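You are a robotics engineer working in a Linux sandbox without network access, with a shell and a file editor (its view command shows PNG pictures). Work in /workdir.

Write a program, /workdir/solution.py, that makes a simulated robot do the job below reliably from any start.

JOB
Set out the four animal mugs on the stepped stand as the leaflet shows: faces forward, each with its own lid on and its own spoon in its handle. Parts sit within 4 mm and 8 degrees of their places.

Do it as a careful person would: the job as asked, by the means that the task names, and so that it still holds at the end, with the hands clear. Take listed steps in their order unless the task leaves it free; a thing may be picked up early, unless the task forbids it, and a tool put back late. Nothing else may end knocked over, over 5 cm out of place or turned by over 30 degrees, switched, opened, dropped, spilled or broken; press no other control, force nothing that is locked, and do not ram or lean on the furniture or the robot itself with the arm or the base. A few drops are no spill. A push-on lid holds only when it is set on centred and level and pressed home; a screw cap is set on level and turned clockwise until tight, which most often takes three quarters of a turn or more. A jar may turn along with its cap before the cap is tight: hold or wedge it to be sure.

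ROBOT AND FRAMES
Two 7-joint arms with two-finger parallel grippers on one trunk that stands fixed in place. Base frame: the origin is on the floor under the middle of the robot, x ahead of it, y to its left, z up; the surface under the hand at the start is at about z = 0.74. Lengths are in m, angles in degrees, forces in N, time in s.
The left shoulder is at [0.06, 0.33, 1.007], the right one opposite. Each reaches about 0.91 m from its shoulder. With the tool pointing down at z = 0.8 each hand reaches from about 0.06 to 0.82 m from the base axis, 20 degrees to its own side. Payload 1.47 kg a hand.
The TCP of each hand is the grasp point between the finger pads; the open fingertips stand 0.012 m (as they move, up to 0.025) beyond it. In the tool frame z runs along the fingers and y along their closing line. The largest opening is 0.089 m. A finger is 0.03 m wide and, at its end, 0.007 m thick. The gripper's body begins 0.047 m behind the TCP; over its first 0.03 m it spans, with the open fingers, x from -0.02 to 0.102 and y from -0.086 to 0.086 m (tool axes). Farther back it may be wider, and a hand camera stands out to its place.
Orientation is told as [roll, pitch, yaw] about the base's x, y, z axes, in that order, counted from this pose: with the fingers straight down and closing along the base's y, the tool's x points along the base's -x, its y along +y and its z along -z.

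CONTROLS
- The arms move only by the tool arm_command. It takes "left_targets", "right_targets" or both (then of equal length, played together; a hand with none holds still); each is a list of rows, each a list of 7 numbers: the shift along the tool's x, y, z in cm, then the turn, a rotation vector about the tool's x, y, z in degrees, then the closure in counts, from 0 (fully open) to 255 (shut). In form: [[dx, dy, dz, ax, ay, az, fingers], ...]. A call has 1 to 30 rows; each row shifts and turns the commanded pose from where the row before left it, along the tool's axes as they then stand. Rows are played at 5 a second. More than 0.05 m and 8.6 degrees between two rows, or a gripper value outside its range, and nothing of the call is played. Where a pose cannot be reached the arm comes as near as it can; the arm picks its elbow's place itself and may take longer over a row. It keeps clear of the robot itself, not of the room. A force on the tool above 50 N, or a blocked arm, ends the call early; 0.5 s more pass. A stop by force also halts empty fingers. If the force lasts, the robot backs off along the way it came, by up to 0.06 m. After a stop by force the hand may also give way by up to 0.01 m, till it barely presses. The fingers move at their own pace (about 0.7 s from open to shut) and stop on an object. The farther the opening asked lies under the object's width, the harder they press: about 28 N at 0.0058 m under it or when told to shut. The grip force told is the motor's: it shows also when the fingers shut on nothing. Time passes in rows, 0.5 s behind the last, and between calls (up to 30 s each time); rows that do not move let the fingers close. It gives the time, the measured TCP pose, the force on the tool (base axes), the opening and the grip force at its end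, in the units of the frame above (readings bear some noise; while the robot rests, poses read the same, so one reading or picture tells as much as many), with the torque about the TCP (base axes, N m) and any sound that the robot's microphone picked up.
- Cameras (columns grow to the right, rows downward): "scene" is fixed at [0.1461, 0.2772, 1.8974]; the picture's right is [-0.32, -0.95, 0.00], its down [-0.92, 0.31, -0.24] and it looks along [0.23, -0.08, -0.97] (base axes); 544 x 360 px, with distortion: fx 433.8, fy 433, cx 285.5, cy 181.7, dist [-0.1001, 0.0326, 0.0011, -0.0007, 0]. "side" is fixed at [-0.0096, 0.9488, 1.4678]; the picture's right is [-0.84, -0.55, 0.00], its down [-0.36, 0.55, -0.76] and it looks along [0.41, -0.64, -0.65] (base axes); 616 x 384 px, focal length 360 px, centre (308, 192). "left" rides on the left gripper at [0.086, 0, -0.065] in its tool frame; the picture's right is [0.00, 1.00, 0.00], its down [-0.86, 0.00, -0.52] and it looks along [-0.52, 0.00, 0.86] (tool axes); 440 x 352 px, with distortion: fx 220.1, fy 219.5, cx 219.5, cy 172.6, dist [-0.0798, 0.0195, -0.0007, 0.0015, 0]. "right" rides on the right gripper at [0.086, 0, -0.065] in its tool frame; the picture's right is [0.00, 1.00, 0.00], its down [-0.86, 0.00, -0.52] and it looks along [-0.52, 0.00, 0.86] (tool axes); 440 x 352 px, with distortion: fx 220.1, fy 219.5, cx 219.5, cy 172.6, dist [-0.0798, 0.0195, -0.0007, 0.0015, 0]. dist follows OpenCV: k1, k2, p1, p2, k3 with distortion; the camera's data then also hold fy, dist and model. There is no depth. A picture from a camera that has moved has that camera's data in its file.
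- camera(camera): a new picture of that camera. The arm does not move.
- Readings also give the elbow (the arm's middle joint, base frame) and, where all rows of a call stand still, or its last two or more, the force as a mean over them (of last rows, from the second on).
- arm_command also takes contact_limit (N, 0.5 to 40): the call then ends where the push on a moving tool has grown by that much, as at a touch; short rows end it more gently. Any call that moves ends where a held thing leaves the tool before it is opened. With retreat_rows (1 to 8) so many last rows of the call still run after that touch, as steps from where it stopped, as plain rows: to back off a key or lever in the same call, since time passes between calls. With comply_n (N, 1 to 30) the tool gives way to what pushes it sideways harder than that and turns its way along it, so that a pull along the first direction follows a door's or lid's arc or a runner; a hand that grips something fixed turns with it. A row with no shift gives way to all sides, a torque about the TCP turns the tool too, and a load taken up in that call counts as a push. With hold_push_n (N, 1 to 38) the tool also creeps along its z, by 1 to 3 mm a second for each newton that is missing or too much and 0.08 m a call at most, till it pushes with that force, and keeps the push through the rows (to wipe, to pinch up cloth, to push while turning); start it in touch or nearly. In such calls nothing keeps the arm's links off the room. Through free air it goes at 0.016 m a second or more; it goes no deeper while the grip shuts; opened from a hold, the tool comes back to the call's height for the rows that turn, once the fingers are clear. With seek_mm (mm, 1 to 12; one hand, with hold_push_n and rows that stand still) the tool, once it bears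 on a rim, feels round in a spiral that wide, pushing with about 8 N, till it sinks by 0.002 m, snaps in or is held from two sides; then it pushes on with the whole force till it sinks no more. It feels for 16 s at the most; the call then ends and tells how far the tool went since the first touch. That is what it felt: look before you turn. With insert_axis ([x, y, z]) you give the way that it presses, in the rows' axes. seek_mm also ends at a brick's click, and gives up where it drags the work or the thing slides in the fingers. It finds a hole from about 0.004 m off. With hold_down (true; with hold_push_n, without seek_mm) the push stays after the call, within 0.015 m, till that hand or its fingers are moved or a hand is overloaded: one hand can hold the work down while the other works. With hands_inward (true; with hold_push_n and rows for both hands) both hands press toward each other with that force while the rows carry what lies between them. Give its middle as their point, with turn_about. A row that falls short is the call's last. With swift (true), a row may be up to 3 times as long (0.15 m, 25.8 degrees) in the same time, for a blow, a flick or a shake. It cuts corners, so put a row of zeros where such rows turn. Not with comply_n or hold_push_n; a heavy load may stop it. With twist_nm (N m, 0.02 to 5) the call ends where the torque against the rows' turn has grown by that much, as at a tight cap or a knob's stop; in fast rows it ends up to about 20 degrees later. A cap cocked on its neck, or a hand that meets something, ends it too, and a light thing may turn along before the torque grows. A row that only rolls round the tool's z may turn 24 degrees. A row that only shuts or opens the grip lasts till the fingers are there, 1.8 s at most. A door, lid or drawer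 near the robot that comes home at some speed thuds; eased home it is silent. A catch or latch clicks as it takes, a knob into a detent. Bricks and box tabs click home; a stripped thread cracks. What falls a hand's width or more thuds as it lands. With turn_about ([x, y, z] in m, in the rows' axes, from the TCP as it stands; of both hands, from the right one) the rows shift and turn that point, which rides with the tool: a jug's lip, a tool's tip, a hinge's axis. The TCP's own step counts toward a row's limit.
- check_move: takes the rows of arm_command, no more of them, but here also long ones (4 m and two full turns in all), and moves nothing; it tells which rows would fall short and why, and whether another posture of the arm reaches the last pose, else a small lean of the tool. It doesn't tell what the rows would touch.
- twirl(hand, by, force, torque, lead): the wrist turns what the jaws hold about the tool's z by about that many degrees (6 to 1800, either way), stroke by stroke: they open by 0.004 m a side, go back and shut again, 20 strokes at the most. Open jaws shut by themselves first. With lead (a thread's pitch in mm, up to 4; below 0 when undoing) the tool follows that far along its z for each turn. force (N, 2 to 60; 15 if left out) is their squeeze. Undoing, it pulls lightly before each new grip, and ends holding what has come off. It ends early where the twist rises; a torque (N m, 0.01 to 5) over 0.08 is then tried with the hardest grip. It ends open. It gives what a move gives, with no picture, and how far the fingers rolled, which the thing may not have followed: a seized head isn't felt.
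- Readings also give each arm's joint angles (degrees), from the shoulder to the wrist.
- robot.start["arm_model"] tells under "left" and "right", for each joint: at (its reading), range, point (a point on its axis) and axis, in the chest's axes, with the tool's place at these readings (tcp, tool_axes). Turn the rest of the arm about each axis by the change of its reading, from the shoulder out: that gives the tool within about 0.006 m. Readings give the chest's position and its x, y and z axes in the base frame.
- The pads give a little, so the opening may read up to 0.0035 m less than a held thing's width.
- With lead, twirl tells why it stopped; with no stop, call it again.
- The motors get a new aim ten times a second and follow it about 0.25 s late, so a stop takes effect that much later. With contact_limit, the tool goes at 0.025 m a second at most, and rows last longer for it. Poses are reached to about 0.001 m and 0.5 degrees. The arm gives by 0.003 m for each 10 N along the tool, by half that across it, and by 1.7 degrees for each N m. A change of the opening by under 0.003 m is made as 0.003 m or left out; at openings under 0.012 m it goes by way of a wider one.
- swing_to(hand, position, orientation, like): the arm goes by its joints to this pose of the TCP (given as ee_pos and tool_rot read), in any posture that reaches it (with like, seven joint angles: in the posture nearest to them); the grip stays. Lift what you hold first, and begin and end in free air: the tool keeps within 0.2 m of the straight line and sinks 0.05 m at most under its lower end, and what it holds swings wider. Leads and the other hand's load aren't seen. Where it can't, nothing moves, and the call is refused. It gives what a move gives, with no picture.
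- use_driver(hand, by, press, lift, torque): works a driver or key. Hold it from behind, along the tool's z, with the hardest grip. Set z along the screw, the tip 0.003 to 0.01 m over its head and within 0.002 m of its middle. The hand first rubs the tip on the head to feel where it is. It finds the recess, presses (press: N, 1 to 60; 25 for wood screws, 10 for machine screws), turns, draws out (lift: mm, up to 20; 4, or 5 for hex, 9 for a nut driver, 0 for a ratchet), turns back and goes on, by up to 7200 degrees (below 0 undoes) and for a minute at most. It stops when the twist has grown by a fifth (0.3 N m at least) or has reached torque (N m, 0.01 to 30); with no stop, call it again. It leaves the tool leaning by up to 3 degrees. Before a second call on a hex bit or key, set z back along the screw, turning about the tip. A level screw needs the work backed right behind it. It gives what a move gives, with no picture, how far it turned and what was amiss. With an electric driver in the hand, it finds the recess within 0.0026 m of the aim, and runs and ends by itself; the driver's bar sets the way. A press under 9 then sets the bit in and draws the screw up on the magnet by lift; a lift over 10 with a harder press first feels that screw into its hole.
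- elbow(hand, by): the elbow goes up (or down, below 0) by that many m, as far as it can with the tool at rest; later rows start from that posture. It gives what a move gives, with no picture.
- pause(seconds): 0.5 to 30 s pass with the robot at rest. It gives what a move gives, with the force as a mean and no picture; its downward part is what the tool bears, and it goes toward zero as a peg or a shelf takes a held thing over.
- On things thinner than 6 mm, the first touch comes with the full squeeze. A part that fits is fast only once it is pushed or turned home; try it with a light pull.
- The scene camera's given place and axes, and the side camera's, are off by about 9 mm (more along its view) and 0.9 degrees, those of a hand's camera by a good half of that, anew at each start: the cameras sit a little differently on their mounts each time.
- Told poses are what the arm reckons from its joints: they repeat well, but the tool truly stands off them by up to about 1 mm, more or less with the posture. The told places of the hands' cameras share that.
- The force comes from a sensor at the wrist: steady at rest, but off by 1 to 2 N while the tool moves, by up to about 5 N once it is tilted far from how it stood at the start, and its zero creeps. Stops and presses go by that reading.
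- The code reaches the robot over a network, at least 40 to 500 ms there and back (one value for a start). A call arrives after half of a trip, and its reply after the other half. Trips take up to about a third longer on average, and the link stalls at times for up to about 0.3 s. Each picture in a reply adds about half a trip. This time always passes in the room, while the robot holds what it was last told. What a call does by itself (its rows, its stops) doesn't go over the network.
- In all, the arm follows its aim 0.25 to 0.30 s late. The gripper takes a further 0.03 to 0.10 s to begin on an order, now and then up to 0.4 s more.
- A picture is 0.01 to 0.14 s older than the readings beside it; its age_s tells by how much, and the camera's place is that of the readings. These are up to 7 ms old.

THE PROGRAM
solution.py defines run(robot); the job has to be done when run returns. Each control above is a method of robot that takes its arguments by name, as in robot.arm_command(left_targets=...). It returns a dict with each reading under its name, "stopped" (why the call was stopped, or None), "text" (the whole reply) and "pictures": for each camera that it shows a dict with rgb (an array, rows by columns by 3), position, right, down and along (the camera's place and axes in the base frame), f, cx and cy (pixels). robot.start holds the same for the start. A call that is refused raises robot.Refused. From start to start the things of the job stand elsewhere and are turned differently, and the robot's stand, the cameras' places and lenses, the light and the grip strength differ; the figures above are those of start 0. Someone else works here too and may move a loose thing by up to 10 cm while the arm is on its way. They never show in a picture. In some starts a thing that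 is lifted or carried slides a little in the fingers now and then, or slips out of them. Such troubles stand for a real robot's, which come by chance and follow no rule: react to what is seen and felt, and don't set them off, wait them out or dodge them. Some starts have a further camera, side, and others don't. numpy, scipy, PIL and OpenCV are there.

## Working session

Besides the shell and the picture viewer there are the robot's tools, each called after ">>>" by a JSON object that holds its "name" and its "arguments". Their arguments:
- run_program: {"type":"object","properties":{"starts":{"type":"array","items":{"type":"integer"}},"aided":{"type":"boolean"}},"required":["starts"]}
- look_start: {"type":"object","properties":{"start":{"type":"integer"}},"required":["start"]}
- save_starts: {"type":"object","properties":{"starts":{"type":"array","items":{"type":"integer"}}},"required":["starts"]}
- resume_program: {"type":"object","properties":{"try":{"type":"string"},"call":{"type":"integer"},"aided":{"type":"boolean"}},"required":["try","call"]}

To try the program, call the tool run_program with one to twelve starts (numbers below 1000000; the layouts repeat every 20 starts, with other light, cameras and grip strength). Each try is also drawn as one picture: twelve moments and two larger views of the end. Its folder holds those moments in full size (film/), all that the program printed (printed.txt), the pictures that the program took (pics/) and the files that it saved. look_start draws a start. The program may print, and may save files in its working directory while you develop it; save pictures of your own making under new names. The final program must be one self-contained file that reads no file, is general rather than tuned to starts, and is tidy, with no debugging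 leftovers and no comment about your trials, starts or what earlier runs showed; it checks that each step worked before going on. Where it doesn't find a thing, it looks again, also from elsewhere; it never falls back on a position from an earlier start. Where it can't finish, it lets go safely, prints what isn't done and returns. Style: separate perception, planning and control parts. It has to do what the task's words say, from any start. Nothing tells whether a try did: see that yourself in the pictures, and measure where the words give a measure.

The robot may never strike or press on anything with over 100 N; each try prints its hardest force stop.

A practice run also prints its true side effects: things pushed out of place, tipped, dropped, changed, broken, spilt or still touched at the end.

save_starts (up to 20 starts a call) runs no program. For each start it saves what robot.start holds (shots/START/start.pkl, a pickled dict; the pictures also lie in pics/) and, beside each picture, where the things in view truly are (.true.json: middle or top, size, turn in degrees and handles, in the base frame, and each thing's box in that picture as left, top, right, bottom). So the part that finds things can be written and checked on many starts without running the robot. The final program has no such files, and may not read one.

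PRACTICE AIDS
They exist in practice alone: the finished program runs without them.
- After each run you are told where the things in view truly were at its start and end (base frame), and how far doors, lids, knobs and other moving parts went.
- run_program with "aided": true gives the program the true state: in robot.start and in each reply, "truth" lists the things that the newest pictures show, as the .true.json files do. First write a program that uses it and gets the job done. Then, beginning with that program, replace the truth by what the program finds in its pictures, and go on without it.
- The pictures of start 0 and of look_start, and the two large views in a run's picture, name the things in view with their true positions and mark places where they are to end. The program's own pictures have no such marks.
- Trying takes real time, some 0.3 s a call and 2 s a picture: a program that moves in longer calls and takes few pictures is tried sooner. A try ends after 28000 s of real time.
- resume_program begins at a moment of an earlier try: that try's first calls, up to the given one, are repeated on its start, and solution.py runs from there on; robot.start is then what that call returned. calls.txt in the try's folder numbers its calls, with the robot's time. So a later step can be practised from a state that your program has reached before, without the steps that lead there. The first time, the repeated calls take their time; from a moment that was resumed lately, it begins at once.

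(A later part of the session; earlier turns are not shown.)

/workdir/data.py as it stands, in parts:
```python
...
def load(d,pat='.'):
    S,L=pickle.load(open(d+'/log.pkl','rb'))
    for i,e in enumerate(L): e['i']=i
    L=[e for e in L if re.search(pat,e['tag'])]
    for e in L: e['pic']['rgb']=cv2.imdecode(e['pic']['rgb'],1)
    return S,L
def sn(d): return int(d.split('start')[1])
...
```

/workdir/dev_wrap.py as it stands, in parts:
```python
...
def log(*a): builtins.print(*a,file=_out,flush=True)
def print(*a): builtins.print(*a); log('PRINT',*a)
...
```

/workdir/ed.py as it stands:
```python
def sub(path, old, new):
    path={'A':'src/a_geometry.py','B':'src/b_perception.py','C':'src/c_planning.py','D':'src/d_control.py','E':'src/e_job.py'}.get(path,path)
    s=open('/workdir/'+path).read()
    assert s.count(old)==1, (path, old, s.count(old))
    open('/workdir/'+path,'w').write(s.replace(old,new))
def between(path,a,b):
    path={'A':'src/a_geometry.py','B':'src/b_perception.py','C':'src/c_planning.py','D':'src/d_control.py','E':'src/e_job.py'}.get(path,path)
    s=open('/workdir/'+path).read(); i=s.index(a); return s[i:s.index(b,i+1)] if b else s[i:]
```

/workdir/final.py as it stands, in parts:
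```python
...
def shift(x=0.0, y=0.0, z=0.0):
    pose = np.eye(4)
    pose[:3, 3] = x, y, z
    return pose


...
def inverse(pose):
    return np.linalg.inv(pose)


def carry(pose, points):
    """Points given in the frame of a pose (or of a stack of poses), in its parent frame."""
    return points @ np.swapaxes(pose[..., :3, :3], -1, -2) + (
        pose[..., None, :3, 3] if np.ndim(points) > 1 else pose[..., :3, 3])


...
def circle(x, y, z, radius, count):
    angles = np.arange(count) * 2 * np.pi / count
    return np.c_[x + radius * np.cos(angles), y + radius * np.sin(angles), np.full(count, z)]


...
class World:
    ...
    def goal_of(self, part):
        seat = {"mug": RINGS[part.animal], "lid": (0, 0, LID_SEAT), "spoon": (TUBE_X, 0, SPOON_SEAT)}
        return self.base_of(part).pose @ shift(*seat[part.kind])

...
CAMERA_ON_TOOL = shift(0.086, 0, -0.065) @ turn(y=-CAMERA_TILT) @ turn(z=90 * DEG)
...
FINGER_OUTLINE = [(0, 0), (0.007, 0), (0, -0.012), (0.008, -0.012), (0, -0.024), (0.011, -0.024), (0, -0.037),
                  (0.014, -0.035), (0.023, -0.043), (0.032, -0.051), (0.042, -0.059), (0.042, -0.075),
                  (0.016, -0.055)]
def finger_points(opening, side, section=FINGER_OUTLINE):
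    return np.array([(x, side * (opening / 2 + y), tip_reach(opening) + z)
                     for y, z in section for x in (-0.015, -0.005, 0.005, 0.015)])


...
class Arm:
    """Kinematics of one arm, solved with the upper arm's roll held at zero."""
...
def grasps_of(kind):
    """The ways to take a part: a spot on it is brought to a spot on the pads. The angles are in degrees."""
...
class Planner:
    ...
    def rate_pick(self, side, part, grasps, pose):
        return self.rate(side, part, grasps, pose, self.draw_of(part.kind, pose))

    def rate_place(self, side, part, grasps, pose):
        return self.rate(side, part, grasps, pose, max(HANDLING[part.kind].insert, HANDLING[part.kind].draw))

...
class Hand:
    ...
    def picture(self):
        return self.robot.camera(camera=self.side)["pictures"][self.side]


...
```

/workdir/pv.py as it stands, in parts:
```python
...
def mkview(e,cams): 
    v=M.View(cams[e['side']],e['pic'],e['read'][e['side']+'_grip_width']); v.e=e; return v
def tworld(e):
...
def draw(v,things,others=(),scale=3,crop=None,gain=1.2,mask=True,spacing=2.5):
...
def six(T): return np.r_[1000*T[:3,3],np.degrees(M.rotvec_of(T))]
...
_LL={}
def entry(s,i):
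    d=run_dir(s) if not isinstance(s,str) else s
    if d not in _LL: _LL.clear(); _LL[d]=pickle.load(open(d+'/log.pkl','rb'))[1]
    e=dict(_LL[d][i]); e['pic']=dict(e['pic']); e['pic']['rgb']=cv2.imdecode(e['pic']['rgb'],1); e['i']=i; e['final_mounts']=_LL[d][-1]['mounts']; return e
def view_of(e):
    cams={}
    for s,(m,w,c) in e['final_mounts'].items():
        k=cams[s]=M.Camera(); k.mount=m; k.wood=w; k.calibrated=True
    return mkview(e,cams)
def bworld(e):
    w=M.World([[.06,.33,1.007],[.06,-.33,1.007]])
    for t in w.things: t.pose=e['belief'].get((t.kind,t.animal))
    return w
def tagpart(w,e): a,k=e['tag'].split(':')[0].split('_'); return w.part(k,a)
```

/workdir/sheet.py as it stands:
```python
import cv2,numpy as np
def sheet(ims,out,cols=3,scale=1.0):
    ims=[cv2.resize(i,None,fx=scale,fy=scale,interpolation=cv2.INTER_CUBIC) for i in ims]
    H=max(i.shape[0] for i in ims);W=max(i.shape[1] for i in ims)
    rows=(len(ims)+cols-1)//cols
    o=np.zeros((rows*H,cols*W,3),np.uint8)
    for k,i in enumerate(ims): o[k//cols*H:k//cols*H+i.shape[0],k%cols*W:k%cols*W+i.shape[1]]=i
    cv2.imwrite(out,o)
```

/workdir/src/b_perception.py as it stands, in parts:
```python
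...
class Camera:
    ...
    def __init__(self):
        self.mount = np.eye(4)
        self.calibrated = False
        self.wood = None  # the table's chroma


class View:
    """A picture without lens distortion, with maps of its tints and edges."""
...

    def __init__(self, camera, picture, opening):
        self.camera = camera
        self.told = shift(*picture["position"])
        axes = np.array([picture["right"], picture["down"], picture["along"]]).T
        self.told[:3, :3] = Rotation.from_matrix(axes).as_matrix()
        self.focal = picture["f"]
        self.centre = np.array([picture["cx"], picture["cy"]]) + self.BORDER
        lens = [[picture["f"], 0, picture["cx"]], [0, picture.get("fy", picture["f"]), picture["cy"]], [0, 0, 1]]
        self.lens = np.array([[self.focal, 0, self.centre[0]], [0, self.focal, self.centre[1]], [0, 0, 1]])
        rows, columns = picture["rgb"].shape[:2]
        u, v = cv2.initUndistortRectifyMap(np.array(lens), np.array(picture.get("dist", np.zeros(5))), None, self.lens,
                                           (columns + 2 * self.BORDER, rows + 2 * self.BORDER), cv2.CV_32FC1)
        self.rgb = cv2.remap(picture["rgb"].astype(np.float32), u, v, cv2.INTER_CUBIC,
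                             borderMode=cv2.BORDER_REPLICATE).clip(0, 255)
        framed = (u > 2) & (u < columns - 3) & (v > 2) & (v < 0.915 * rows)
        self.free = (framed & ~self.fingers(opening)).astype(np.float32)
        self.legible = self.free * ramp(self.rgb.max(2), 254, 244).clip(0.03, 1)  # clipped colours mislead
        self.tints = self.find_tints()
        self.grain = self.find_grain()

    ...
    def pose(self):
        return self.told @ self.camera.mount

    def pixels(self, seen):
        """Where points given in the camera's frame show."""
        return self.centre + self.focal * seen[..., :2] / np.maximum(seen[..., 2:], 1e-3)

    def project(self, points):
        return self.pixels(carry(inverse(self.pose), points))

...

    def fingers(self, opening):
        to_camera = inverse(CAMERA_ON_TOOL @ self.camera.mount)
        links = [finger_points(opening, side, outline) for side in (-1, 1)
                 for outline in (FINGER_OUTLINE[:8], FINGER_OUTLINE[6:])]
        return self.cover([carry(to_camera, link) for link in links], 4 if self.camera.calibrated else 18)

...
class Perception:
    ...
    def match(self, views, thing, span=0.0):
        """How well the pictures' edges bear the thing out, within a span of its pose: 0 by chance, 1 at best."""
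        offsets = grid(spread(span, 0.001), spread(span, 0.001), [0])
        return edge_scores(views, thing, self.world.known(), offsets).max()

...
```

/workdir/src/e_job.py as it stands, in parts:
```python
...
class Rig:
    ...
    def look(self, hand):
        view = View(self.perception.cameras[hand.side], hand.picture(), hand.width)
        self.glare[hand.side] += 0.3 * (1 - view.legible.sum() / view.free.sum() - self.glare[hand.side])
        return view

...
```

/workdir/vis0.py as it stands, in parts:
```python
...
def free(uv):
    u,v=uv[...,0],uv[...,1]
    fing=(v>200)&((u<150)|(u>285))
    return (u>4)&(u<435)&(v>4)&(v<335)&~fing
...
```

View /workdir/v/x.png

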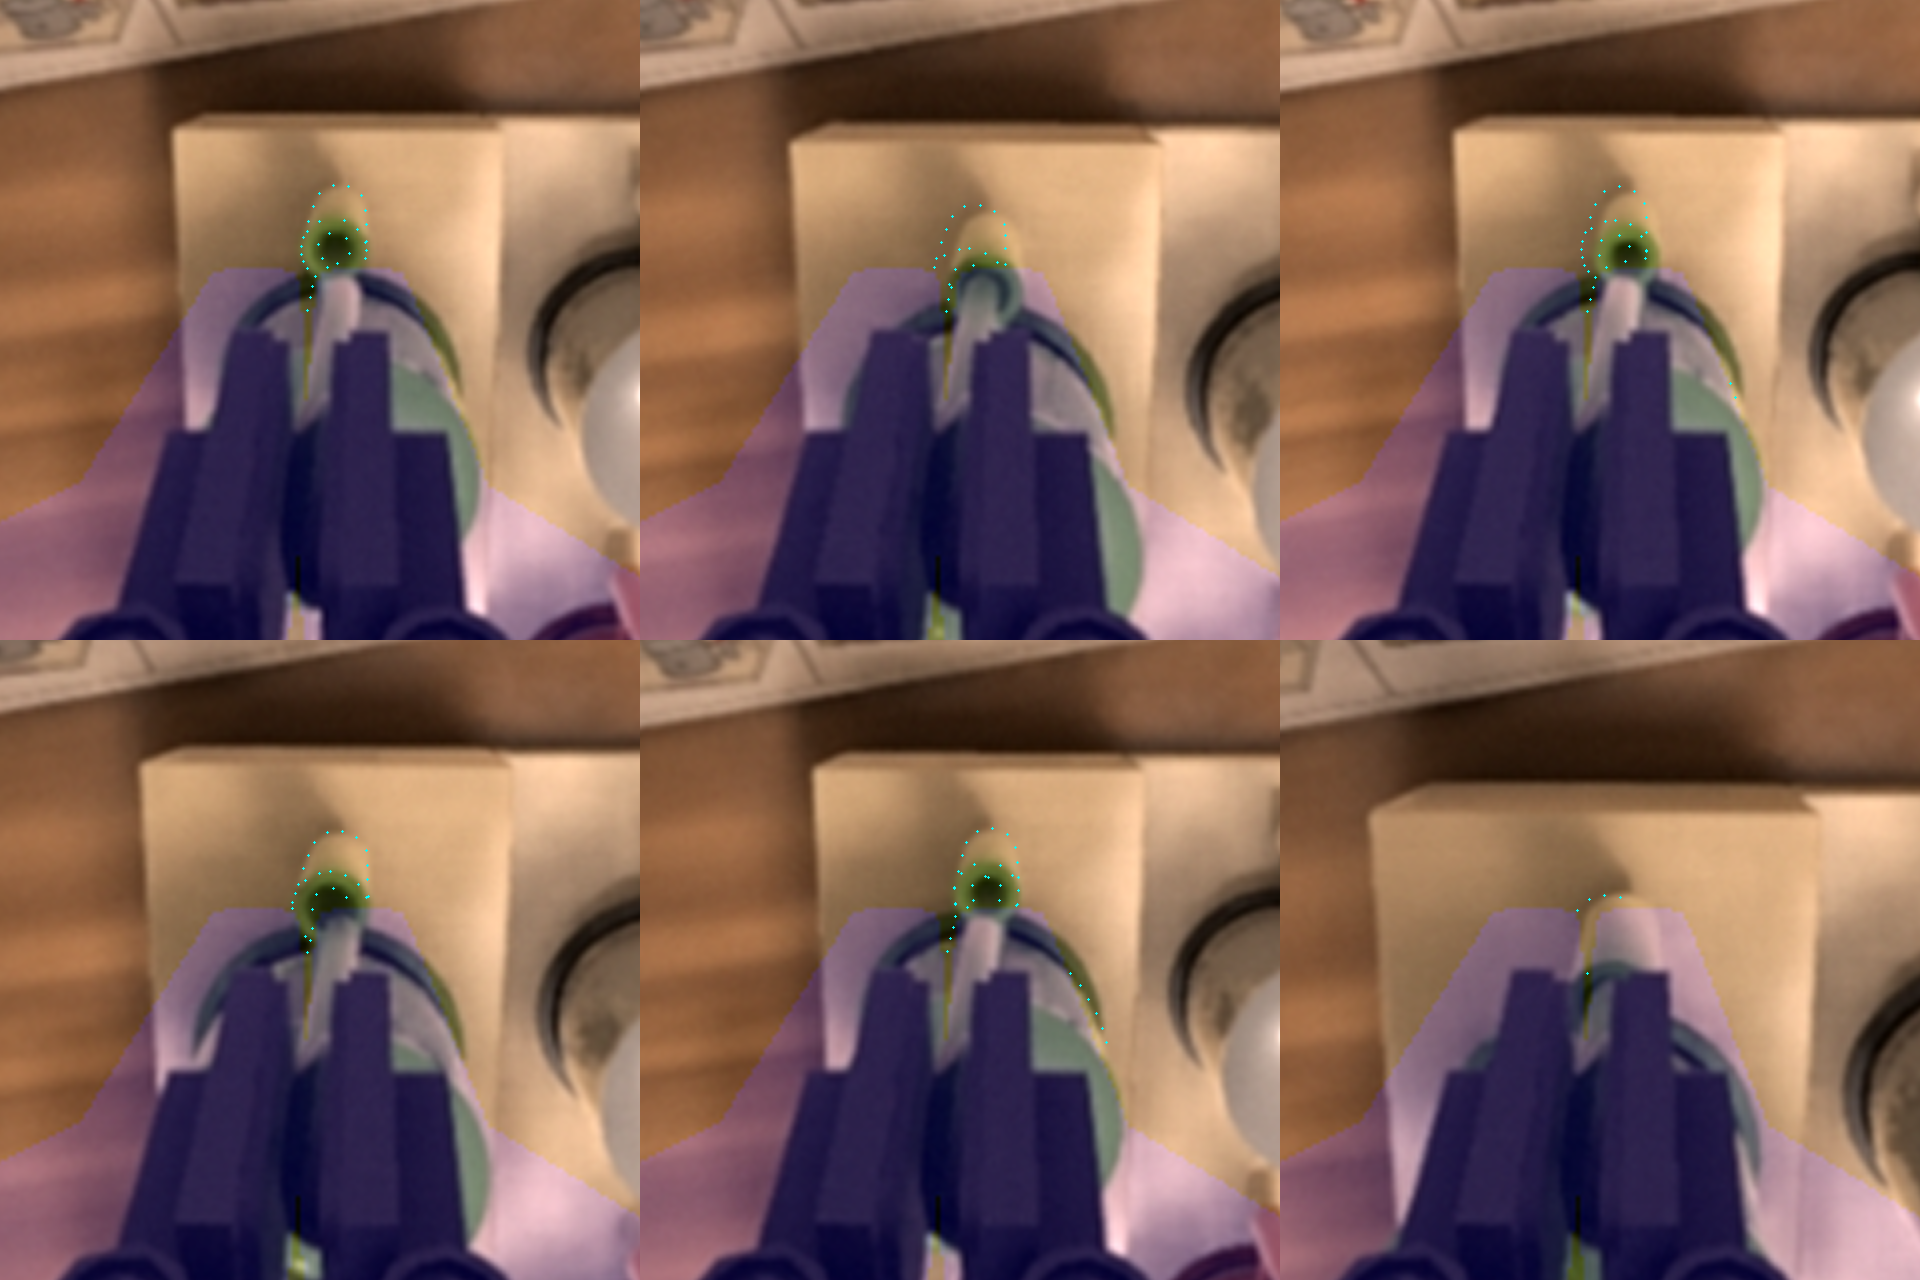

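```bash
cd /workdir && cat > t_sp3.py <<'E'
import re,glob,sys,collections
import numpy as np
def nums(l,key):
    m=re.search(key+r'\[([^\]]*)\]',l); return np.array(m.group(1).split(),float) if m else None
rows=collections.defaultdict(list)
for d in sorted(sum([glob.glob('runs/'+p+'*') for p in sys.argv[1:]],[])):
    cur=None
    for l in open(d+'/dev.txt'):
        m=re.match(r'(\w+) spoon (left|right) grasp',l)
        if m: g=nums(l,'grasp'); cur=dict(d=d[5:],a=m[1],side=m[2],lean=g[1],yaw=abs(g[2]),held=[],mug=None); rows[g[1]].append(cur); continue
        if re.match(r'\w+ (mug|lid) ',l): cur=None
        if cur is None: continue
        if ' held ' in l: cur['held'].append((int(re.search(r' p(\d+)',l)[1]),float(re.search(r' m(-?[\d.]+)',l)[1]),nums(l,' d'),nums(l,'err')))
for lean in sorted(rows):
    R=[r for r in rows[lean] if r['held']]
    m=[r['held'][0][1] for r in R]; e=np.array([r['held'][0][3] for r in R]); dd=np.array([r['held'][0][2] for r in R])
    print(lean,len(R),'match',np.round(np.percentile(m,[0,10,50]),2),'err',e.mean(0).round(1),e.std(0).round(1),'d',dd[:,[1,2,3]].mean(0).round(1),dd[:,[1,2,3]].std(0).round(1),'retries',[(r['d'],r['held'][0][0]) for r in R if len(r['held'])>2])
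    if lean>=12: print('     ',[(r['d'][9:],r['held'][0][0],r['held'][0][1]) for r in R])
E
python t_sp3.py 013 014 019 022 023; cat fing.py | head -30
```

```text
-30.0 3 match [0.55 0.55 0.55] err [ 0.5  0.   1.3 -0.1] [1.  0.5 0.5 0.2] d [-0.3  1.7  0. ] [0.8 0.2 0.5] retries []
-24.0 1 match [0.59 0.59 0.59] err [ 1.5  0.2  2.7 -0.2] [0. 0. 0. 0.] d [-0.8  2.6 -0.1] [0. 0. 0.] retries [('013_start210', 89)]
-18.0 3 match [0.55 0.55 0.56] err [ 0.4  0.1  2.3 -0.5] [0.6 0.7 0.2 0.2] d [-0.4  2.   0.1] [0.4 0.6 0.1] retries []
-12.0 9 match [0.54 0.56 0.59] err [0.1 0.3 1.2 0.2] [0.8 0.4 0.8 0.3] d [-0.3  1.1  0.1] [0.4 0.8 0.1] retries []
-6.0 16 match [0.39 0.42 0.5 ] err [-0.1 -0.2  0.8  0.1] [0.5 0.6 1.5 0.3] d [-0.7  0.8 -0.2] [0.6 1.7 0.4] retries []
0.0 170 match [0.32 0.41 0.47] err [-0.1  0.1  1.   0.2] [0.7 0.6 1.1 0.3] d [-0.6  1.  -0.3] [0.7 1.1 0.3] retries [('013_start202', 75), ('013_start203', 78), ('022_start321', 91)]
6.0 4 match [0.33 0.34 0.39] err [-0.1 -0.2 -0.8  0.2] [0.3 0.4 1.  0.2] d [-1.  -1.2 -0.4] [0.9 0.9 0.4] retries []
12.0 9 match [0.23 0.29 0.43] err [-0.2 -0.5  0.1  0.3] [0.4 0.5 1.  0.4] d [-1.   0.  -0.5] [0.6 0.9 0.3] retries [('013_start210', 75)]
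      [('206', 91, 0.43), ('210', 75, 0.45), ('210', 103, 0.23), ('306', 90, 0.43), ('310', 69, 0.49), ('310', 87, 0.37), ('326', 91, 0.35), ('330', 72, 0.45), ('330', 90, 0.3)]
18.0 5 match [-0.02  0.06  0.26] err [ 0.1  0.2 -1.4 -0.1] [2.  0.8 1.2 0.3] d [-1.2 -0.7 -0.5] [0.7 0.5 0.3] retries [('023_start326', 69)]
      [('213', 88, 0.26), ('306', 72, 0.31), ('313', 75, 0.18), ('326', 69, -0.02), ('333', 73, 0.36)]
24.0 1 match [0.03 0.03 0.03] err [ 0.  -0.7  0.   0.4] [0. 0. 0. 0.] d [0. 0. 0.] [0. 0. 0.] retries []
      [('206', 73, 0.03)]
36.0 2 match [-0.07 -0.06 -0.03] err [-0.1  1.2  0.6 -0.2] [1.2 0.  0.6 0. ] d [0. 0. 0.] [0. 0. 0.] retries [('014_start213', 80)]
      [('213', 69, 0.01), ('213', 80, -0.07)]
from vis0 import *
from sheet import sheet
S,L=pickle.load(open('runs/006_start0/log.pkl','rb'))
x=np.load('mount0.npy')
R0=np.diag([-1.,1.,-1.])
def rpy(r,p,y): return Rot.from_euler('xyz',[r,p,y],degrees=True).as_matrix()@R0
ims=[]
for l in L:
    pic=l[2]['pictures'][l[1]]; R=rpy(*l[3][l[1]+'_tool_rot']); p=np.array(l[3][l[1]+'_ee_pos'])
    v=View(pic); print(l[1],R.T@(v.p0-p),np.degrees(Rot.from_matrix(R.T@v.R0).as_euler('xyz')))
for i in [10,15]:
    l=L[i]; pic=l[2]['pictures'][l[1]]; R=rpy(*l[3][l[1]+'_tool_rot']); p=np.array(l[3][l[1]+'_ee_pos'])
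    v=View(pic); v.set(x[:6] if l[1]=='left' else x[6:12])
    P=[]
    for sg in [-1,1]:
        y=sg*0.04445
        for a,b in [([0.015,y,0.012],[-0.015,y,0.012]),([-0.015,y,0.012],[-0.015,y,-0.025]),([0.015,y,0.012],[0.015,y,-0.025]),([0.015,y,0.012],[0.015,y+sg*0.007,0.012]),([0.015,y+sg*.007,0.012],[0.015,y+sg*0.007,-0.01])]:
            P.append(line(a,b,8)[0]@R.T+p)
    v.rgb=(255*(v.rgb/255.)**0.5).astype(np.uint8)
    ims.append(draw(v,P,4)[200*4:])
sheet(ims,'v/a.png',1)
```

```bash
cd /workdir && export OMP_NUM_THREADS=1 OPENBLAS_NUM_THREADS=1 && cat > t_x.py <<'E'
from pv import *
import glob
ims=[]
for s,i in ((326,69),(333,73),(313,75),(306,72),('014_start213',88),(206,73),('014_start213',69),('014_start213',80)):
    e=entry(s if isinstance(s,int) else 'runs/'+s,i); w=bworld(e); v=view_of(e); sp=tagpart(w,e)
    v.free0=v.free.copy(); v.free=np.ones_like(v.free)
    im=draw(v,[sp],[],scale=6,crop=None,spacing=3,mask=False,gain=1.3)
    cs,_=cv2.findContours(cv2.resize(v.free0,None,fx=6,fy=6,interpolation=cv2.INTER_NEAREST).astype(np.uint8),cv2.RETR_LIST,cv2.CHAIN_APPROX_SIMPLE); cv2.drawContours(im,cs,-1,(255,0,0),1)
    for side in (-1,1):
        for u in v.pixels(M.carry(M.inverse(M.CAMERA_ON_TOOL@v.camera.mount),M.finger_points(e['read'][e['side']+'_grip_width'],side,M.FINGER_OUTLINE[:4]))): cv2.circle(im,tuple(((u+.5)*6).astype(int)),2,(0,0,255),-1)
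    c=(v.project(sp.pose[:3,3])*6).astype(int); ims.append(im[c[1]-200:c[1]+340,c[0]-230:c[0]+230]); print(s,six(v.camera.mount))
cv2.imwrite('v/x.png',np.vstack([np.hstack(ims[:4]),np.hstack(ims[4:])]))
E
python t_x.py
```

```text
326 [ 7.11 10.78  3.22 -0.25 -0.01 -0.63]
333 [-3.21 -0.42  5.88 -0.51 -0.37  0.22]
313 [-1.28  0.21 -5.08 -0.04 -0.36  0.17]
306 [0.37 0.3  0.56 0.18 0.18 0.22]
014_start213 [-0.37  3.37  0.02  0.32 -0.3  -0.36]
206 [-2.54  1.01 -2.92 -0.27 -0.27  0.  ]
014_start213 [-5.1  -6.81  5.29 -0.36  0.18  0.11]
014_start213 [-5.1  -6.81  5.29 -0.36  0.18  0.11]
```

View /workdir/v/x.png

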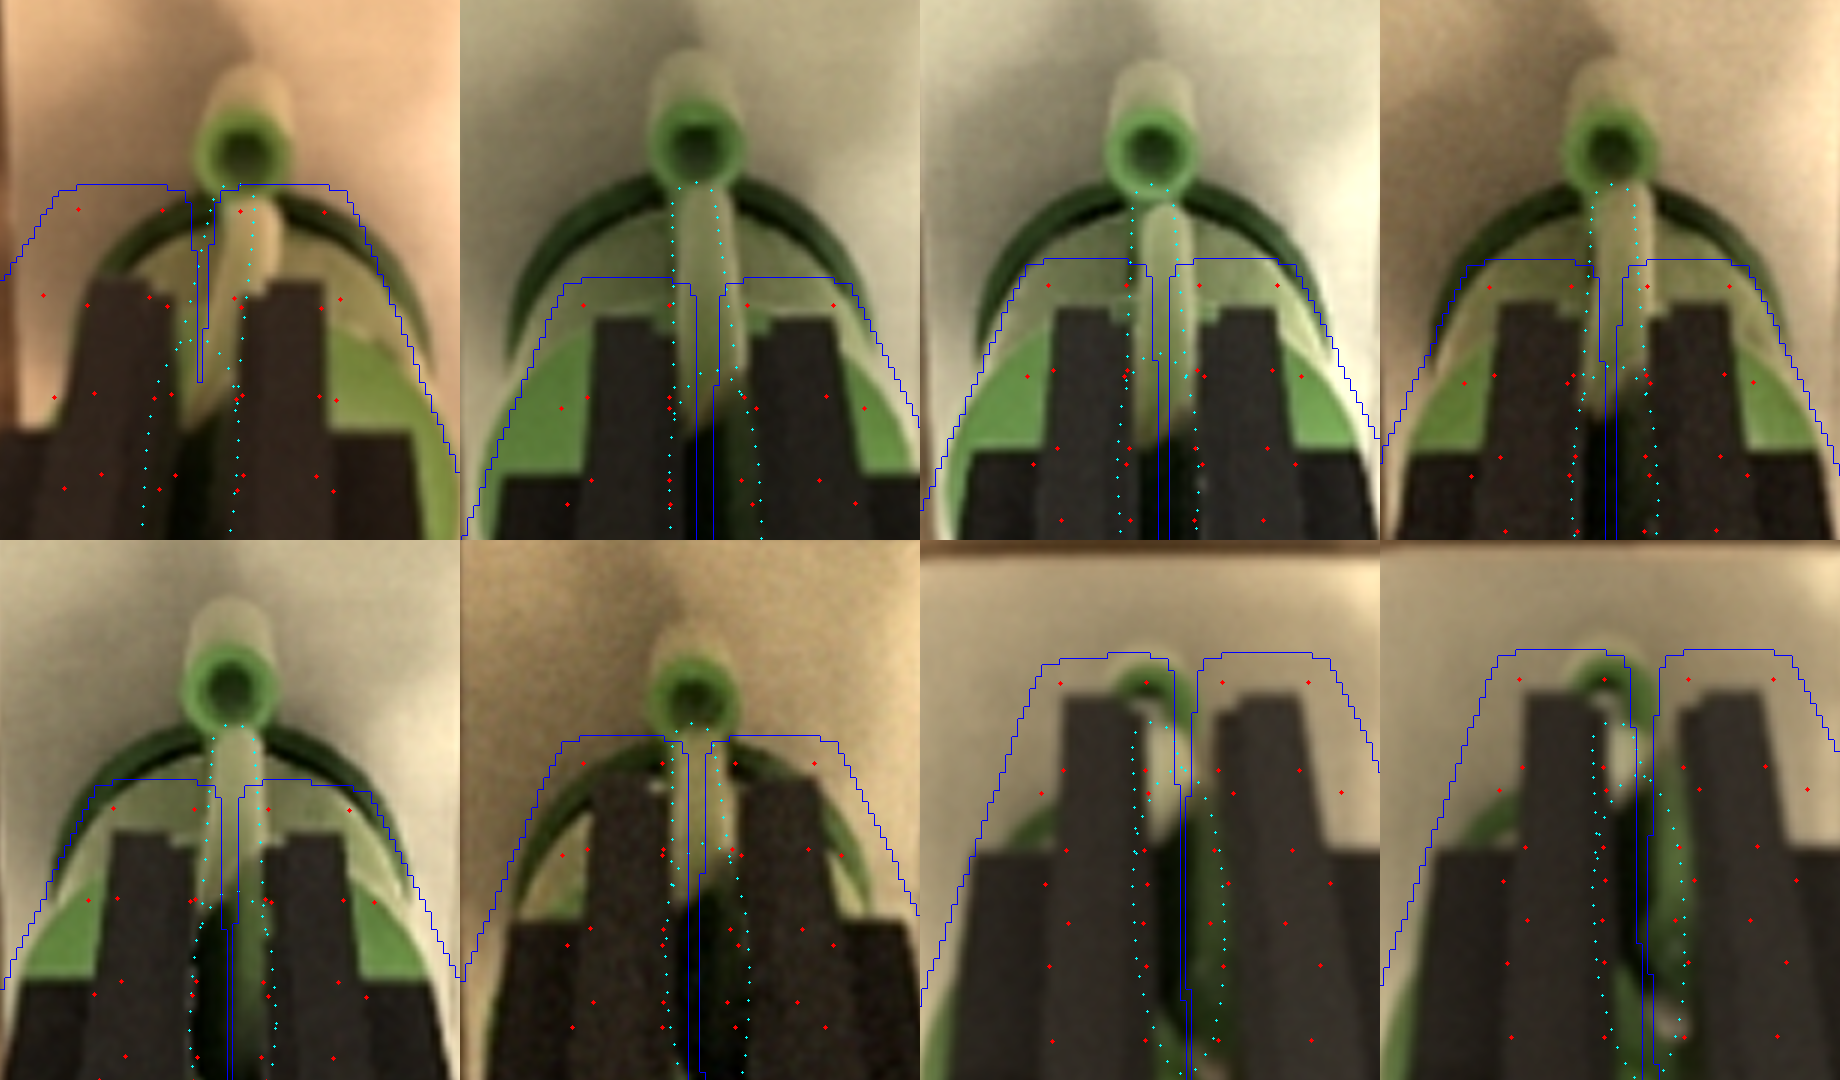

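```bash
cd /workdir && export OMP_NUM_THREADS=1 OPENBLAS_NUM_THREADS=1 && cat > t_x.py <<'E'
from pv import *
import glob,pv
from scipy.spatial.transform import Rotation
np.set_printoptions(precision=1,suppress=True,linewidth=220)
for d in sorted(glob.glob('runs/023*')):
    entry(d,0); L=pv._LL[d]; out=[]
    for side in ('left','right'):
        i=[i for i,e in enumerate(L) if e['side']==side][-1]; e=entry(d,i); v=view_of(e); r=e['read']
        pose=M.shift(*r[side+'_ee_pos']); pose[:3,:3]=Rotation.from_euler('xyz',r[side+'_tool_rot'],degrees=True).as_matrix(); pose=pose@M.FINGERS_DOWN
        out+=[six(M.inverse(pose@M.CAMERA_ON_TOOL)@v.told),six(v.camera.mount),round(v.focal)]
    print(sn(d),*out)
E
python t_x.py; grep -n "held\|measure" runs/023_start326/dev.txt | cut -c1-170 | head -60
```

```text
323 [-0.4 -0.8 -0.  -0.1 -0.1  0. ] [  1.7   3.7 -10.7  -0.    0.4  -0.1] 220 [-0.7 -0.   0.4 -0.   0.   0. ] [-0.4 -0.7 10.3  0.   0.5  0.1] 220
324 [-0.3 -0.4  0.2  0.  -0.   0. ] [ 0.3  5.3  0.4 -0.1  0.3 -0.2] 220 [ 0.6  0.2  0.1 -0.1 -0.1 -0. ] [ 7.2 -3.9  2.9 -0.1 -0.6 -0.1] 220
325 [-0.7 -0.7  0.5 -0.   0.1  0. ] [ 3.8 -3.6  4.4  0.   0.6 -0.1] 220 [-0.2 -0.2  0.7 -0.  -0.  -0.1] [ 1.3 -4.  -0.4 -0.6  0.5 -0.1] 220
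326 [-0.1 -4.1  0.6 -0.  -0.1  0. ] [ 7.1 10.8  3.2 -0.2 -0.  -0.6] 220 [-0.4 -0.4 -0.   0.  -0.1  0. ] [ 4.9 -1.   3.2  0.3  0.1 -0.2] 220
327 [ 0.2 -0.9  0.1  0.   0.   0. ] [ 5.2  3.2  3.  -0.3  0.3 -0.5] 220 [-0.5 -0.5  0.6 -0.1 -0.1 -0. ] [-0.9 -2.7  3.3 -0.3 -0.2 -0.4] 220
328 [-0.1 -0.5  0.7  0.  -0.1  0.1] [ 5.7 -2.6  3.7  0.3  0.  -0.5] 220 [-0.  -0.2  0.4 -0.  -0.   0.1] [ 2.9 -5.9  9.7  0.  -0.3  0.5] 220
329 [ 0.1 -1.  -0.   0.1  0.1  0.1] [ 1.7  0.7 -1.4 -0.5 -0.  -0.1] 220 [-0.  -1.1 -0.4  0.  -0.1 -0.1] [ 4.7 -3.3  8.  -0.5  0.8 -0.3] 220
330 [ 0.5 -0.8  0.2 -0.   0.1  0. ] [-1.2 -1.3  5.7  0.7  0.5  0.6] 220 [-0.1 -0.7 -0.1 -0.1 -0.1 -0.1] [ 2.8  2.2  5.  -0.4  0.   0.4] 220
331 [ 0.3 -0.2  0.7 -0.  -0.  -0. ] [-3.5  1.9 -5.2 -0.1  0.1 -0.4] 220 [ 0.2 -0.8 -0.2 -0.  -0.1 -0. ] [-0.9  1.7  0.4  0.6  0.4  0.3] 220
332 [-0.5 -0.8  0.4  0.1 -0.   0. ] [-4.8 -2.2  8.2 -0.5  0.2 -0. ] 220 [-0.4 -0.4 -0.3  0.1  0.1 -0. ] [-3.4 -0.3  3.7 -0.1  0.1 -0.5] 220
333 [-0.5 -0.7  0.4 -0.  -0.  -0. ] [-3.2 -0.4  5.9 -0.5 -0.4  0.2] 220 [ 0.3 -0.6 -0.2 -0.   0.  -0. ] [ 0.   0.6 -4.3 -0.1  0.1 -0.1] 220
334 [-0.5 -0.6  0.8 -0.1  0.   0. ] [-1.7 -3.8  7.6  0.1 -0.4 -0.5] 220 [-0.3 -0.4 -0.1 -0.1 -0.   0. ] [-5.3  3.2  4.  -0.3 -0.  -0.6] 220
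21:  n69 p17 measure block ok m0.42 d[ 0.4 -0.4  0.1] err[ 0.9 -0.8 -0.  -0.1]
26:  n75 p18 measure frog mug ok m0.67 d[-0.9 -0.2 -2. ] err[-0.3 -0.4 -0.   0.5]
27:  n78 p19 measure frog mug ok m0.60 d[ 0.1 -0.3 -0.1] err[-0.2 -0.6  0.   0.4]
28:  n85 p20 held frog mug m0.61 d[-0.7 -0.8  0.3 -0.   0.4 -0.2] togoal[-1.2 -0.9 30.7  0.1  0.5 -0.2] err[-0.5 -0.6  0.8 -0.3]
29:  n85 p20 measure stand ok m0.80 d[-0.1 -0.3 -0. ] err[ 0.2 -1.2  0.  -0.1]
31:  n89 p21 held frog mug m0.66 d[ 0.3 -0.2 -0.4 -0.2  0.2  0.2] togoal[ 1.  -0.6  0.5 -0.2  0.2 -0.1] err[-0.3 -1.1  0.5 -0.2]
32:  n93 p22 measure stand ok m0.81 d[ 0.2  0.3 -0. ] err[ 0.4 -0.8  0.  -0.1]
33:  n93 p22 measure frog mug ok m0.69 d[-0.2  0.3 -0.1] err[-0.5 -0.8  0.  -0.3]
36:  n97 p23 measure bunny mug ok m0.72 d[-0.1 -0.5 -0.1] err[ 0.6 -0.6  0.   0.5]
37:  n100 p24 measure bunny mug ok m0.62 d[-0.2 -0.  -0.1] err[ 0.4 -0.6  0.   0.4]
38:  n106 p25 held bunny mug m0.62 d[-0.6 -0.9 -0.2  0.   0.   0.1] togoal[-0.7 -1.3 29.7 -0.1  0.2 -0.2] err[-0.9 -1.4  0.7 -0.3]
39:  n106 p25 measure stand ok m0.71 d[-0.4 -0.2  0. ] err[ 0.  -1.   0.  -0.1]
41:  n110 p26 held bunny mug m0.70 d[ 0.  -0.1  0.1 -0.1  0.2  0.1] togoal[ 0.4  0.7  0.8  0.2 -0.1  0.4] err[ 0.  -0.5  0.8  0.3]
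42:  n114 p27 measure stand ok m0.71 d[-0.4 -0.   0. ] err[-0.3 -1.   0.  -0.1]
43:  n114 p27 measure bunny mug ok m0.60 d[-0.1  0.2 -0.2] err[-0.9 -1.5  0.   0.1]
46:  n117 p28 measure koala mug ok m0.57 d[-0.1 -0.6 -0.2] err[ 0.6 -1.   0.  -0.6]
47:  n120 p29 measure koala mug ok m0.62 d[ 0.2 -0.4  0.1] err[ 0.8 -1.3  0.  -0.5]
48:  n127 p30 held koala mug m0.54 d[ 0.6 -0.5  0.1 -0.   0.2 -0. ] togoal[ 0.7 -1.4 30.2  0.1  0.1 -0.2] err[-0.3 -1.4  0.2 -0.3]
49:  n127 p30 measure stand ok m0.66 d[ 1.  -0.3  0. ] err[ 0.7 -1.3  0.  -0.1]
51:  n131 p31 held koala mug m0.57 d[-0.2 -0.1 -0.1  0.1  0.  -0. ] togoal[-0.   0.6  0.4  0.1  0.1 -0.2] err[ 0.1 -0.6  0.4 -0.3]
52:  n135 p32 measure stand ok m0.78 d[-0.1 -0.2 -0. ] err[ 0.6 -1.4  0.  -0.1]
53:  n135 p32 measure koala mug ok m0.59 d[ 0.  -0.2  0.5] err[ 0.3 -1.8  0.   0.2]
56:  n140 p33 measure fox mug ok m0.67 d[ 0.4  0.  -0.5] err[ 0.3 -0.1  0.  -0. ]
57:  n143 p34 measure fox mug ok m0.69 d[ 0.1 -0.5  0. ] err[ 0.4 -0.6  0.   0. ]
58:  n150 p35 held fox mug m0.64 d[ 0.2 -1.2  0.3 -0.1  0.2  0.1] togoal[-0.8 -1.1 30.7 -0.3  0.3 -0.2] err[-0.  -1.5  0.7 -0.3]
59:  n150 p35 measure stand ok m0.76 d[-0.4 -0.1 -0. ] err[ 0.2 -1.5  0.  -0.1]
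61:  n154 p36 held fox mug m0.69 d[-0.2  0.5 -0.2  0.   0.2 -0.1] togoal[0.4 0.1 0.7 0.2 0.1 0.2] err[-0.2 -0.5  0.7  0.1]
62:  n158 p37 measure stand ok m0.77 d[-0.3  0.3 -0. ] err[-0.  -1.2  0.  -0.1]
63:  n158 p37 measure fox mug ok m0.68 d[-0.5 -0.1  0.1] err[-0.8 -0.7  0.   0.2]
65:  n161 p38 measure frog lid ok m0.52 d[-0.4  0.1  0. ] err[   0.6   -0.2    0.  -179.9]
67:  n165 p39 measure frog lid ok m0.51 d[ 0.9 -0.2 -0.7] err[ -0.3   0.1   0.  179.3]
70:  n169 p40 measure frog lid ok m0.55 d[ 0.1 -0.4  0. ] err[-0.2 -0.3  0.  -0.7]
71:  n172 p41 measure frog lid ok m0.58 d[-0.2 -0.1 -0. ] err[-0.4 -0.4  0.  -0.7]
72:  n178 p42 held frog lid m0.55 d[-0.2 -1.1  0.5  0.1 -0.2  1.5] togoal[-0.1 -1.  45.1  0.2 -0.4  1.4] err[-0.5 -0.6  1.1  0.2]
73:  n178 p42 measure stand ok m0.73 d[ 0.2  0.4 -0. ] err[ 0.1 -0.8  0.  -0.1]
74:  n178 p42 measure frog mug ok m0.60 d[ 0.1  0.5 -0. ] err[-0.9 -0.6  0.  -0.3]
76:  n182 p43 held frog lid m0.57 d[ 0.4 -0.1  0.   0.5 -0.6  0.1] togoal[ 0.7 -0.4  0.7  0.3 -0.4  0.1] err[-0.4 -0.7  0.7  0.8]
77:  n189 p44 measure stand ok m0.76 d[ 0.   0.4 -0. ] err[ 0.1 -0.4  0.  -0.1]
78:  n189 p44 measure frog lid ok m0.34 d[ 0.4  0.7 -0.4] err[-0.   0.   0.   0.4]
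80:  n196 p45 measure bunny lid ok m0.68 d[-0.2 -0.1  0.6] err[   0.7    0.1    0.  -179.6]
82:  n200 p46 measure bunny lid ok m0.56 d[ 0.5 -0.4 -0.2] err[   0.2    0.4    0.  -179.8]
85:  n208 p47 measure bunny lid ok m0.68 d[-0.4 -0.6 -0. ] err[-0.2 -0.2  0.   0.2]
86:  n211 p48 measure bunny lid ok m0.58 d[-0.3 -0.2  0. ] err[-0.6 -0.3  0.   0.2]
87:  n217 p49 held bunny lid m0.54 d[-0.1 -1.   0.1  0.2 -0.1 -0.2] togoal[ 0.4 -1.1 45.5  0.1 -0.3 -0.3] err[-0.5 -0.8  0.5 -0.2]
88:  n217 p49 measure stand ok m0.71 d[ 0.1 -0.4 -0. ] err[ 0.2 -0.9  0.  -0.1]
89:  n217 p49 measure bunny mug ok m0.57 d[-0.1 -0.6 -0. ] err[-0.5 -1.5  0.   0.1]
91:  n221 p50 held bunny lid m0.56 d[-0.   0.3  0.3  0.2 -0.2  0.2] togoal[ 0.8 -0.2  0.7  0.3 -0.   0.4] err[-0.2 -0.4  0.7  0.5]
92:  n228 p51 measure stand ok m0.75 d[-0.2  0.4  0. ] err[-0.  -0.4  0.  -0.1]
93:  n228 p51 measure bunny lid ok m0.42 d[ 0.2  0.7 -0.5] err[0.1 0.3 0.  0. ]
95:  n231 p52 measure koala lid ok m0.48 d[-0.2 -0.1  0.5] err[  0.9  -0.4   0.  179.9]
97:  n237 p53 measure koala lid ok m0.56 d[ 0.9 -0.2  0.1] err[  0.   -0.2   0.  180. ]
100:  n241 p54 measure koala lid ok m0.59 d[ 0.1 -0.3 -0. ] err[ 0.1 -0.5  0.  -0. ]
101:  n244 p55 measure koala lid ok m0.61 d[-0.  -0.2 -0. ] err[ 0.  -0.7  0.  -0. ]
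102:  n250 p56 held koala lid m0.62 d[-0.7 -1.2  0.2  0.3 -0.4 -0. ] togoal[-0.9 -1.3 45.3  0.3 -0.3 -0. ] err[-0.4 -1.6  0.3  0.1]
103:  n250 p56 measure stand ok m0.79 d[ 0.1 -0.4  0. ] err[ 0.1 -0.8  0.  -0.1]
104:  n250 p56 measure koala mug ok m0.57 d[-0.  -0.6  0. ] err[-0.3 -1.5  0.   0.2]
106:  n254 p57 held koala lid m0.58 d[ 0.4  0.1  0.2 -0.6 -0.3 -1.3] togoal[ 0.8 -0.3  0.7 -0.7 -0.3 -1.3] err[-0.7 -1.6  0.7 -1.2]
107:  n261 p58 measure stand ok m0.76 d[-0.   0.5  0. ] err[ 0.1 -0.4  0.  -0.1]
108:  n261 p58 measure koala lid ok m0.32 d[0.4 0.8 0.5] err[-0.3 -0.8  0.  -0.6]
110:  n264 p59 measure fox lid ok m0.63 d[-0.5 -0.   0.3] err[   1.1   -0.3    0.  -179.5]
```

```bash
cd /workdir && export OMP_NUM_THREADS=1 OPENBLAS_NUM_THREADS=1 && cat > t_x.py <<'E'
from pv import *
import glob,pv
from scipy.spatial.transform import Rotation
np.set_printoptions(precision=1,suppress=True,linewidth=220)
for d in sorted(glob.glob('runs/02[23]*')+glob.glob('runs/019*')):
    entry(d,0); L=pv._LL[d]; out=[]
    for side in ('left','right'):
        A=[]
        for e in L:
            if e['side']!=side: continue
            r=e['read']; p=e['pic']; told=M.shift(*p['position']); told[:3,:3]=Rotation.from_matrix(np.array([p['right'],p['down'],p['along']]).T).as_matrix()
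            pose=M.shift(*r[side+'_ee_pos']); pose[:3,:3]=Rotation.from_euler('xyz',r[side+'_tool_rot'],degrees=True).as_matrix(); pose=pose@M.FINGERS_DOWN
            A.append(six(M.inverse(pose@M.CAMERA_ON_TOOL)@told))
        out+=[np.mean(A,0)[:3],np.std(A,0)[:3].max().round(2),six(L[-1]['mounts'][side][0])[:3]]
    print(sn(d),*out)
E
python t_x.py
```

```text
300 [-0.  -0.7  0.3] 0.29 [-4.7 -1.5  0.9] [ 0.  -0.3  0. ] 0.42 [-1.  -3.6  2. ]
301 [ 0.1 -0.7  0.3] 0.35 [-3.   3.5 -2.6] [ 0.2 -0.3  0.1] 0.38 [ 4.3 -0.   8.8]
302 [-0.  -0.6  0.4] 0.4 [-4.5  3.5 -1.6] [ 0.1 -0.5  0. ] 0.39 [-3.2 -0.1  3.4]
303 [-0.1 -0.4  0.4] 0.27 [-3.7 -0.1  6.3] [ 0.1 -0.4  0.1] 0.39 [-3.7 -3.6 11.3]
304 [ 0.  -0.6  0.2] 0.28 [ 1.6 -1.5 -3. ] [-0.1 -0.4  0.1] 0.29 [ 2.7  1.1 -3.2]
305 [-0.  -0.5  0.3] 0.24 [-6.7  3.1  2.9] [-0.  -0.4  0.1] 0.3 [ 3.  -5.2  2.3]
306 [-0.1 -0.5  0.4] 0.29 [0.4 0.3 0.6] [ 0.  -0.5  0.2] 0.37 [ 1.6 -1.6  1.6]
307 [ 0.1 -0.5  0.3] 0.25 [ 2.3 -2.2 -0.7] [-0.  -0.5  0.1] 0.39 [-2.8 -3.5 -2.8]
308 [-0.  -0.5  0.3] 0.29 [ 6.1  0.3 -4. ] [-0.1 -0.3  0.1] 0.33 [1.2 1.2 8.5]
309 [ 0.1 -0.5  0.3] 0.28 [ 4.3 -2.   1.7] [ 0.  -0.4  0.1] 0.31 [0.4 0.3 3.4]
310 [ 0.1 -0.6  0.4] 0.39 [-7.2 -4.4  1.1] [ 0.2 -0.4  0.1] 0.42 [ 0.3 -4.   9.7]
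311 [-0.1 -0.7  0.3] 0.29 [  9.7  -1.2 -10. ] [-0.1 -0.4  0.1] 0.4 [ 0.1  2.2 -1.6]
311 [-0.1 -0.7  0.2] 0.27 [  9.7  -1.2 -10. ] [-0.2 -0.3  0.1] 0.32 [ 0.1  2.3 -1.6]
312 [ 0.  -0.6  0.8] 0.31 [ -1.6   1.  -13.1] [ 0.  -0.4  1.8] 0.46 [ -0.4  -2.5 -13.8]
313 [ 0.1 -0.5  0.2] 0.32 [-1.3  0.2 -5.1] [ 0.  -0.3  0.1] 0.3 [-2.1  1.8  1. ]
314 [ 0.1 -0.5  0.4] 0.31 [-2.3 -0.1 -0.9] [ 0.1 -0.5  0. ] 0.38 [-1.7  2.   5. ]
315 [ 0.1 -0.7  0.3] 0.31 [  1.6   1.7 -10. ] [ 0.1 -0.4  3.7] 0.35 [ -1.8   0.6 -16.1]
316 [-0.  -0.6  0.4] 0.29 [ 0.7  1.2 -8.1] [ 0.1 -0.6  0. ] 0.36 [-2.1  3.6 -1. ]
317 [ 0.1 -0.5  0.3] 0.26 [ 4.1 -2.5  2.5] [ 0.  -0.3  0.1] 0.38 [ 8.8 -0.2 -0. ]
318 [ 0.1 -0.6  0.3] 0.33 [ 5.2 -0.8  6.5] [ 0.1 -0.5  0. ] 0.34 [ 0.  -4.9 -3.6]
319 [ 0.  -0.6  0.4] 0.32 [-1.9  4.6 -3. ] [ 0.1 -0.5  0.1] 0.4 [ 4.6 -1.7 -0.4]
320 [-0.1 -0.6  0.4] 0.35 [-3.8  0.2 -8.3] [-0.  -0.4  0.2] 0.41 [ 0.6 -2.4 -5.7]
321 [ 0.  -2.   0.3] 0.32 [ 5.5  7.9 -6.6] [ 0.1 -0.3  0.1] 0.33 [ 4.4  1.  -0.8]
322 [ 0.1 -0.6  0.4] 0.3 [3.9 1.3 4. ] [ 0.  -0.5  0.1] 0.37 [ 2.6 -3.3  8. ]
323 [ 0.1 -0.5  0.3] 0.29 [  1.7   3.7 -10.7] [ 0.1 -0.5  0. ] 0.37 [-0.4 -0.7 10.3]
324 [ 0.  -0.5  0.4] 0.29 [0.3 5.3 0.4] [ 0.1 -0.6  0.1] 0.43 [ 7.2 -3.9  2.9]
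325 [ 0.1 -0.6  0.4] 0.32 [ 3.8 -3.6  4.4] [ 0.1 -0.3  0.1] 0.51 [ 1.3 -4.  -0.4]
326 [ 0.1 -4.6  0.3] 0.32 [ 7.1 10.8  3.2] [ 0.  -0.3 -0. ] 0.41 [ 4.9 -1.   3.2]
327 [-0.1 -0.6  0.4] 0.36 [5.2 3.2 3. ] [ 0.1 -0.3  0.2] 0.48 [-0.9 -2.7  3.3]
328 [ 0.  -0.5  0.3] 0.26 [ 5.7 -2.6  3.7] [ 0.1 -0.4  0. ] 0.35 [ 2.9 -5.9  9.7]
329 [-0.  -0.5  0.4] 0.37 [ 1.7  0.7 -1.4] [ 0.  -0.3  0. ] 0.47 [ 4.7 -3.3  8. ]
330 [-0.1 -0.6  0.4] 0.29 [-1.2 -1.3  5.7] [-0.1 -0.3  0.1] 0.42 [2.8 2.2 5. ]
331 [ 0.  -0.7  0.3] 0.34 [-3.5  1.9 -5.2] [-0.2 -0.3  0. ] 0.43 [-0.9  1.7  0.4]
332 [ 0.  -0.6  0.4] 0.32 [-4.8 -2.2  8.2] [-0.2 -0.5  0.1] 0.46 [-3.4 -0.3  3.7]
333 [ 0.  -0.5  0.3] 0.36 [-3.2 -0.4  5.9] [-0.1 -0.3  0.1] 0.4 [ 0.   0.6 -4.3]
334 [ 0.1 -0.6  0.3] 0.27 [-1.7 -3.8  7.6] [-0.2 -0.5  0. ] 0.46 [-5.3  3.2  4. ]
```

```bash
cd /workdir && export OMP_NUM_THREADS=1 OPENBLAS_NUM_THREADS=1 && python - <<'E'
from ed import sub
sub('B','''    def __init__(self, camera, picture, opening):
        self.camera = camera''','''    def __init__(self, camera, picture, tool, opening):
        self.camera = camera''')
sub('B','''~self.fingers(opening)''','''~self.fingers(tool, opening)''')
sub('B','''    def fingers(self, opening):
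        to_camera = inverse(CAMERA_ON_TOOL @ self.camera.mount)''','''    def fingers(self, tool, opening):
        to_camera = inverse(self.pose) @ tool''')
sub('E','''hand.picture(), hand.width)''','''hand.picture(), hand.pose, hand.width)''')
sub('pv.py','''    v=M.View(cams[e['side']],e['pic'],e['read'][e['side']+'_grip_width']); v.e=e; return v''','''    r=e['read']; side=e['side']; pose=M.shift(*r[side+'_ee_pos']); pose[:3,:3]=M.Rotation.from_euler('xyz',r[side+'_tool_rot'],degrees=True).as_matrix()
    v=M.View(cams[e['side']],e['pic'],pose@M.FINGERS_DOWN,r[side+'_grip_width']); v.e=e; v.tool=pose@M.FINGERS_DOWN; return v''')
E
cat > t_x.py <<'E'
from pv import *
import glob,pv
np.set_printoptions(precision=1,suppress=True,linewidth=220)
seen=set()
for d in sorted(glob.glob('runs/023*')+glob.glob('runs/022*')+glob.glob('runs/019*')):
    if sn(d)%20 in seen: continue
    seen.add(sn(d)%20)
    entry(d,0); L=pv._LL[d]; S=pickle.load(open(d+'/log.pkl','rb'))[0]; chest=np.array(S['chest position']); arms={s:M.Arm(S['arm_model'][s],chest) for s in('left','right')}
    for i,e in enumerate(L):
        if not e['tag'].endswith('_spoon:study_spoon') or L[i-1]['tag']==e['tag']: continue
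        w=bworld(e); sp=tagpart(w,e); P=M.Planner(w,arms); G=M.grasps_of('spoon'); own=np.array([g.cost for g in G]); goal=w.goal_of(sp)
        lean=np.array([round(M.Rotation.from_matrix((g.tool@M.FINGERS_DOWN)[:3,:3]).as_euler('xyz',degrees=True)[1]) for g in G])
        C=np.array([own+P.rate_pick(s,sp,G,sp.pose)+P.rate_place(s,sp,G,goal) for s in arms]).min(0)
        best=lean[C.argmin()]
        if best>=12 or C[lean<=6].min()-C.min()>0: print(sn(d),sp,best,{k:round(float(C[m].min()),1) for k,m in (('<=6',lean<=6),(12,lean==12),(18,lean==18),(24,lean==24),('30+',lean>24))})
E
python t_x.py
```

```text
306 frog spoon 18 {'<=6': 6.9, 12: 3.4, 18: 3.0, 24: 4.4, '30+': 4.6}
306 fox spoon 12 {'<=6': 1.9, 12: 1.9, 18: 2.2, 24: 4.1, '30+': 7.1}
310 frog spoon 12 {'<=6': 4.4, 12: 4.3, 18: 5.1, 24: 7.6, '30+': inf}
310 fox spoon 12 {'<=6': 4.3, 12: 4.0, 18: 4.1, 24: 6.3, '30+': 6.9}
313 frog spoon 18 {'<=6': 3.8, 12: 3.8, 18: 3.1, 24: 4.4, '30+': 4.8}
```

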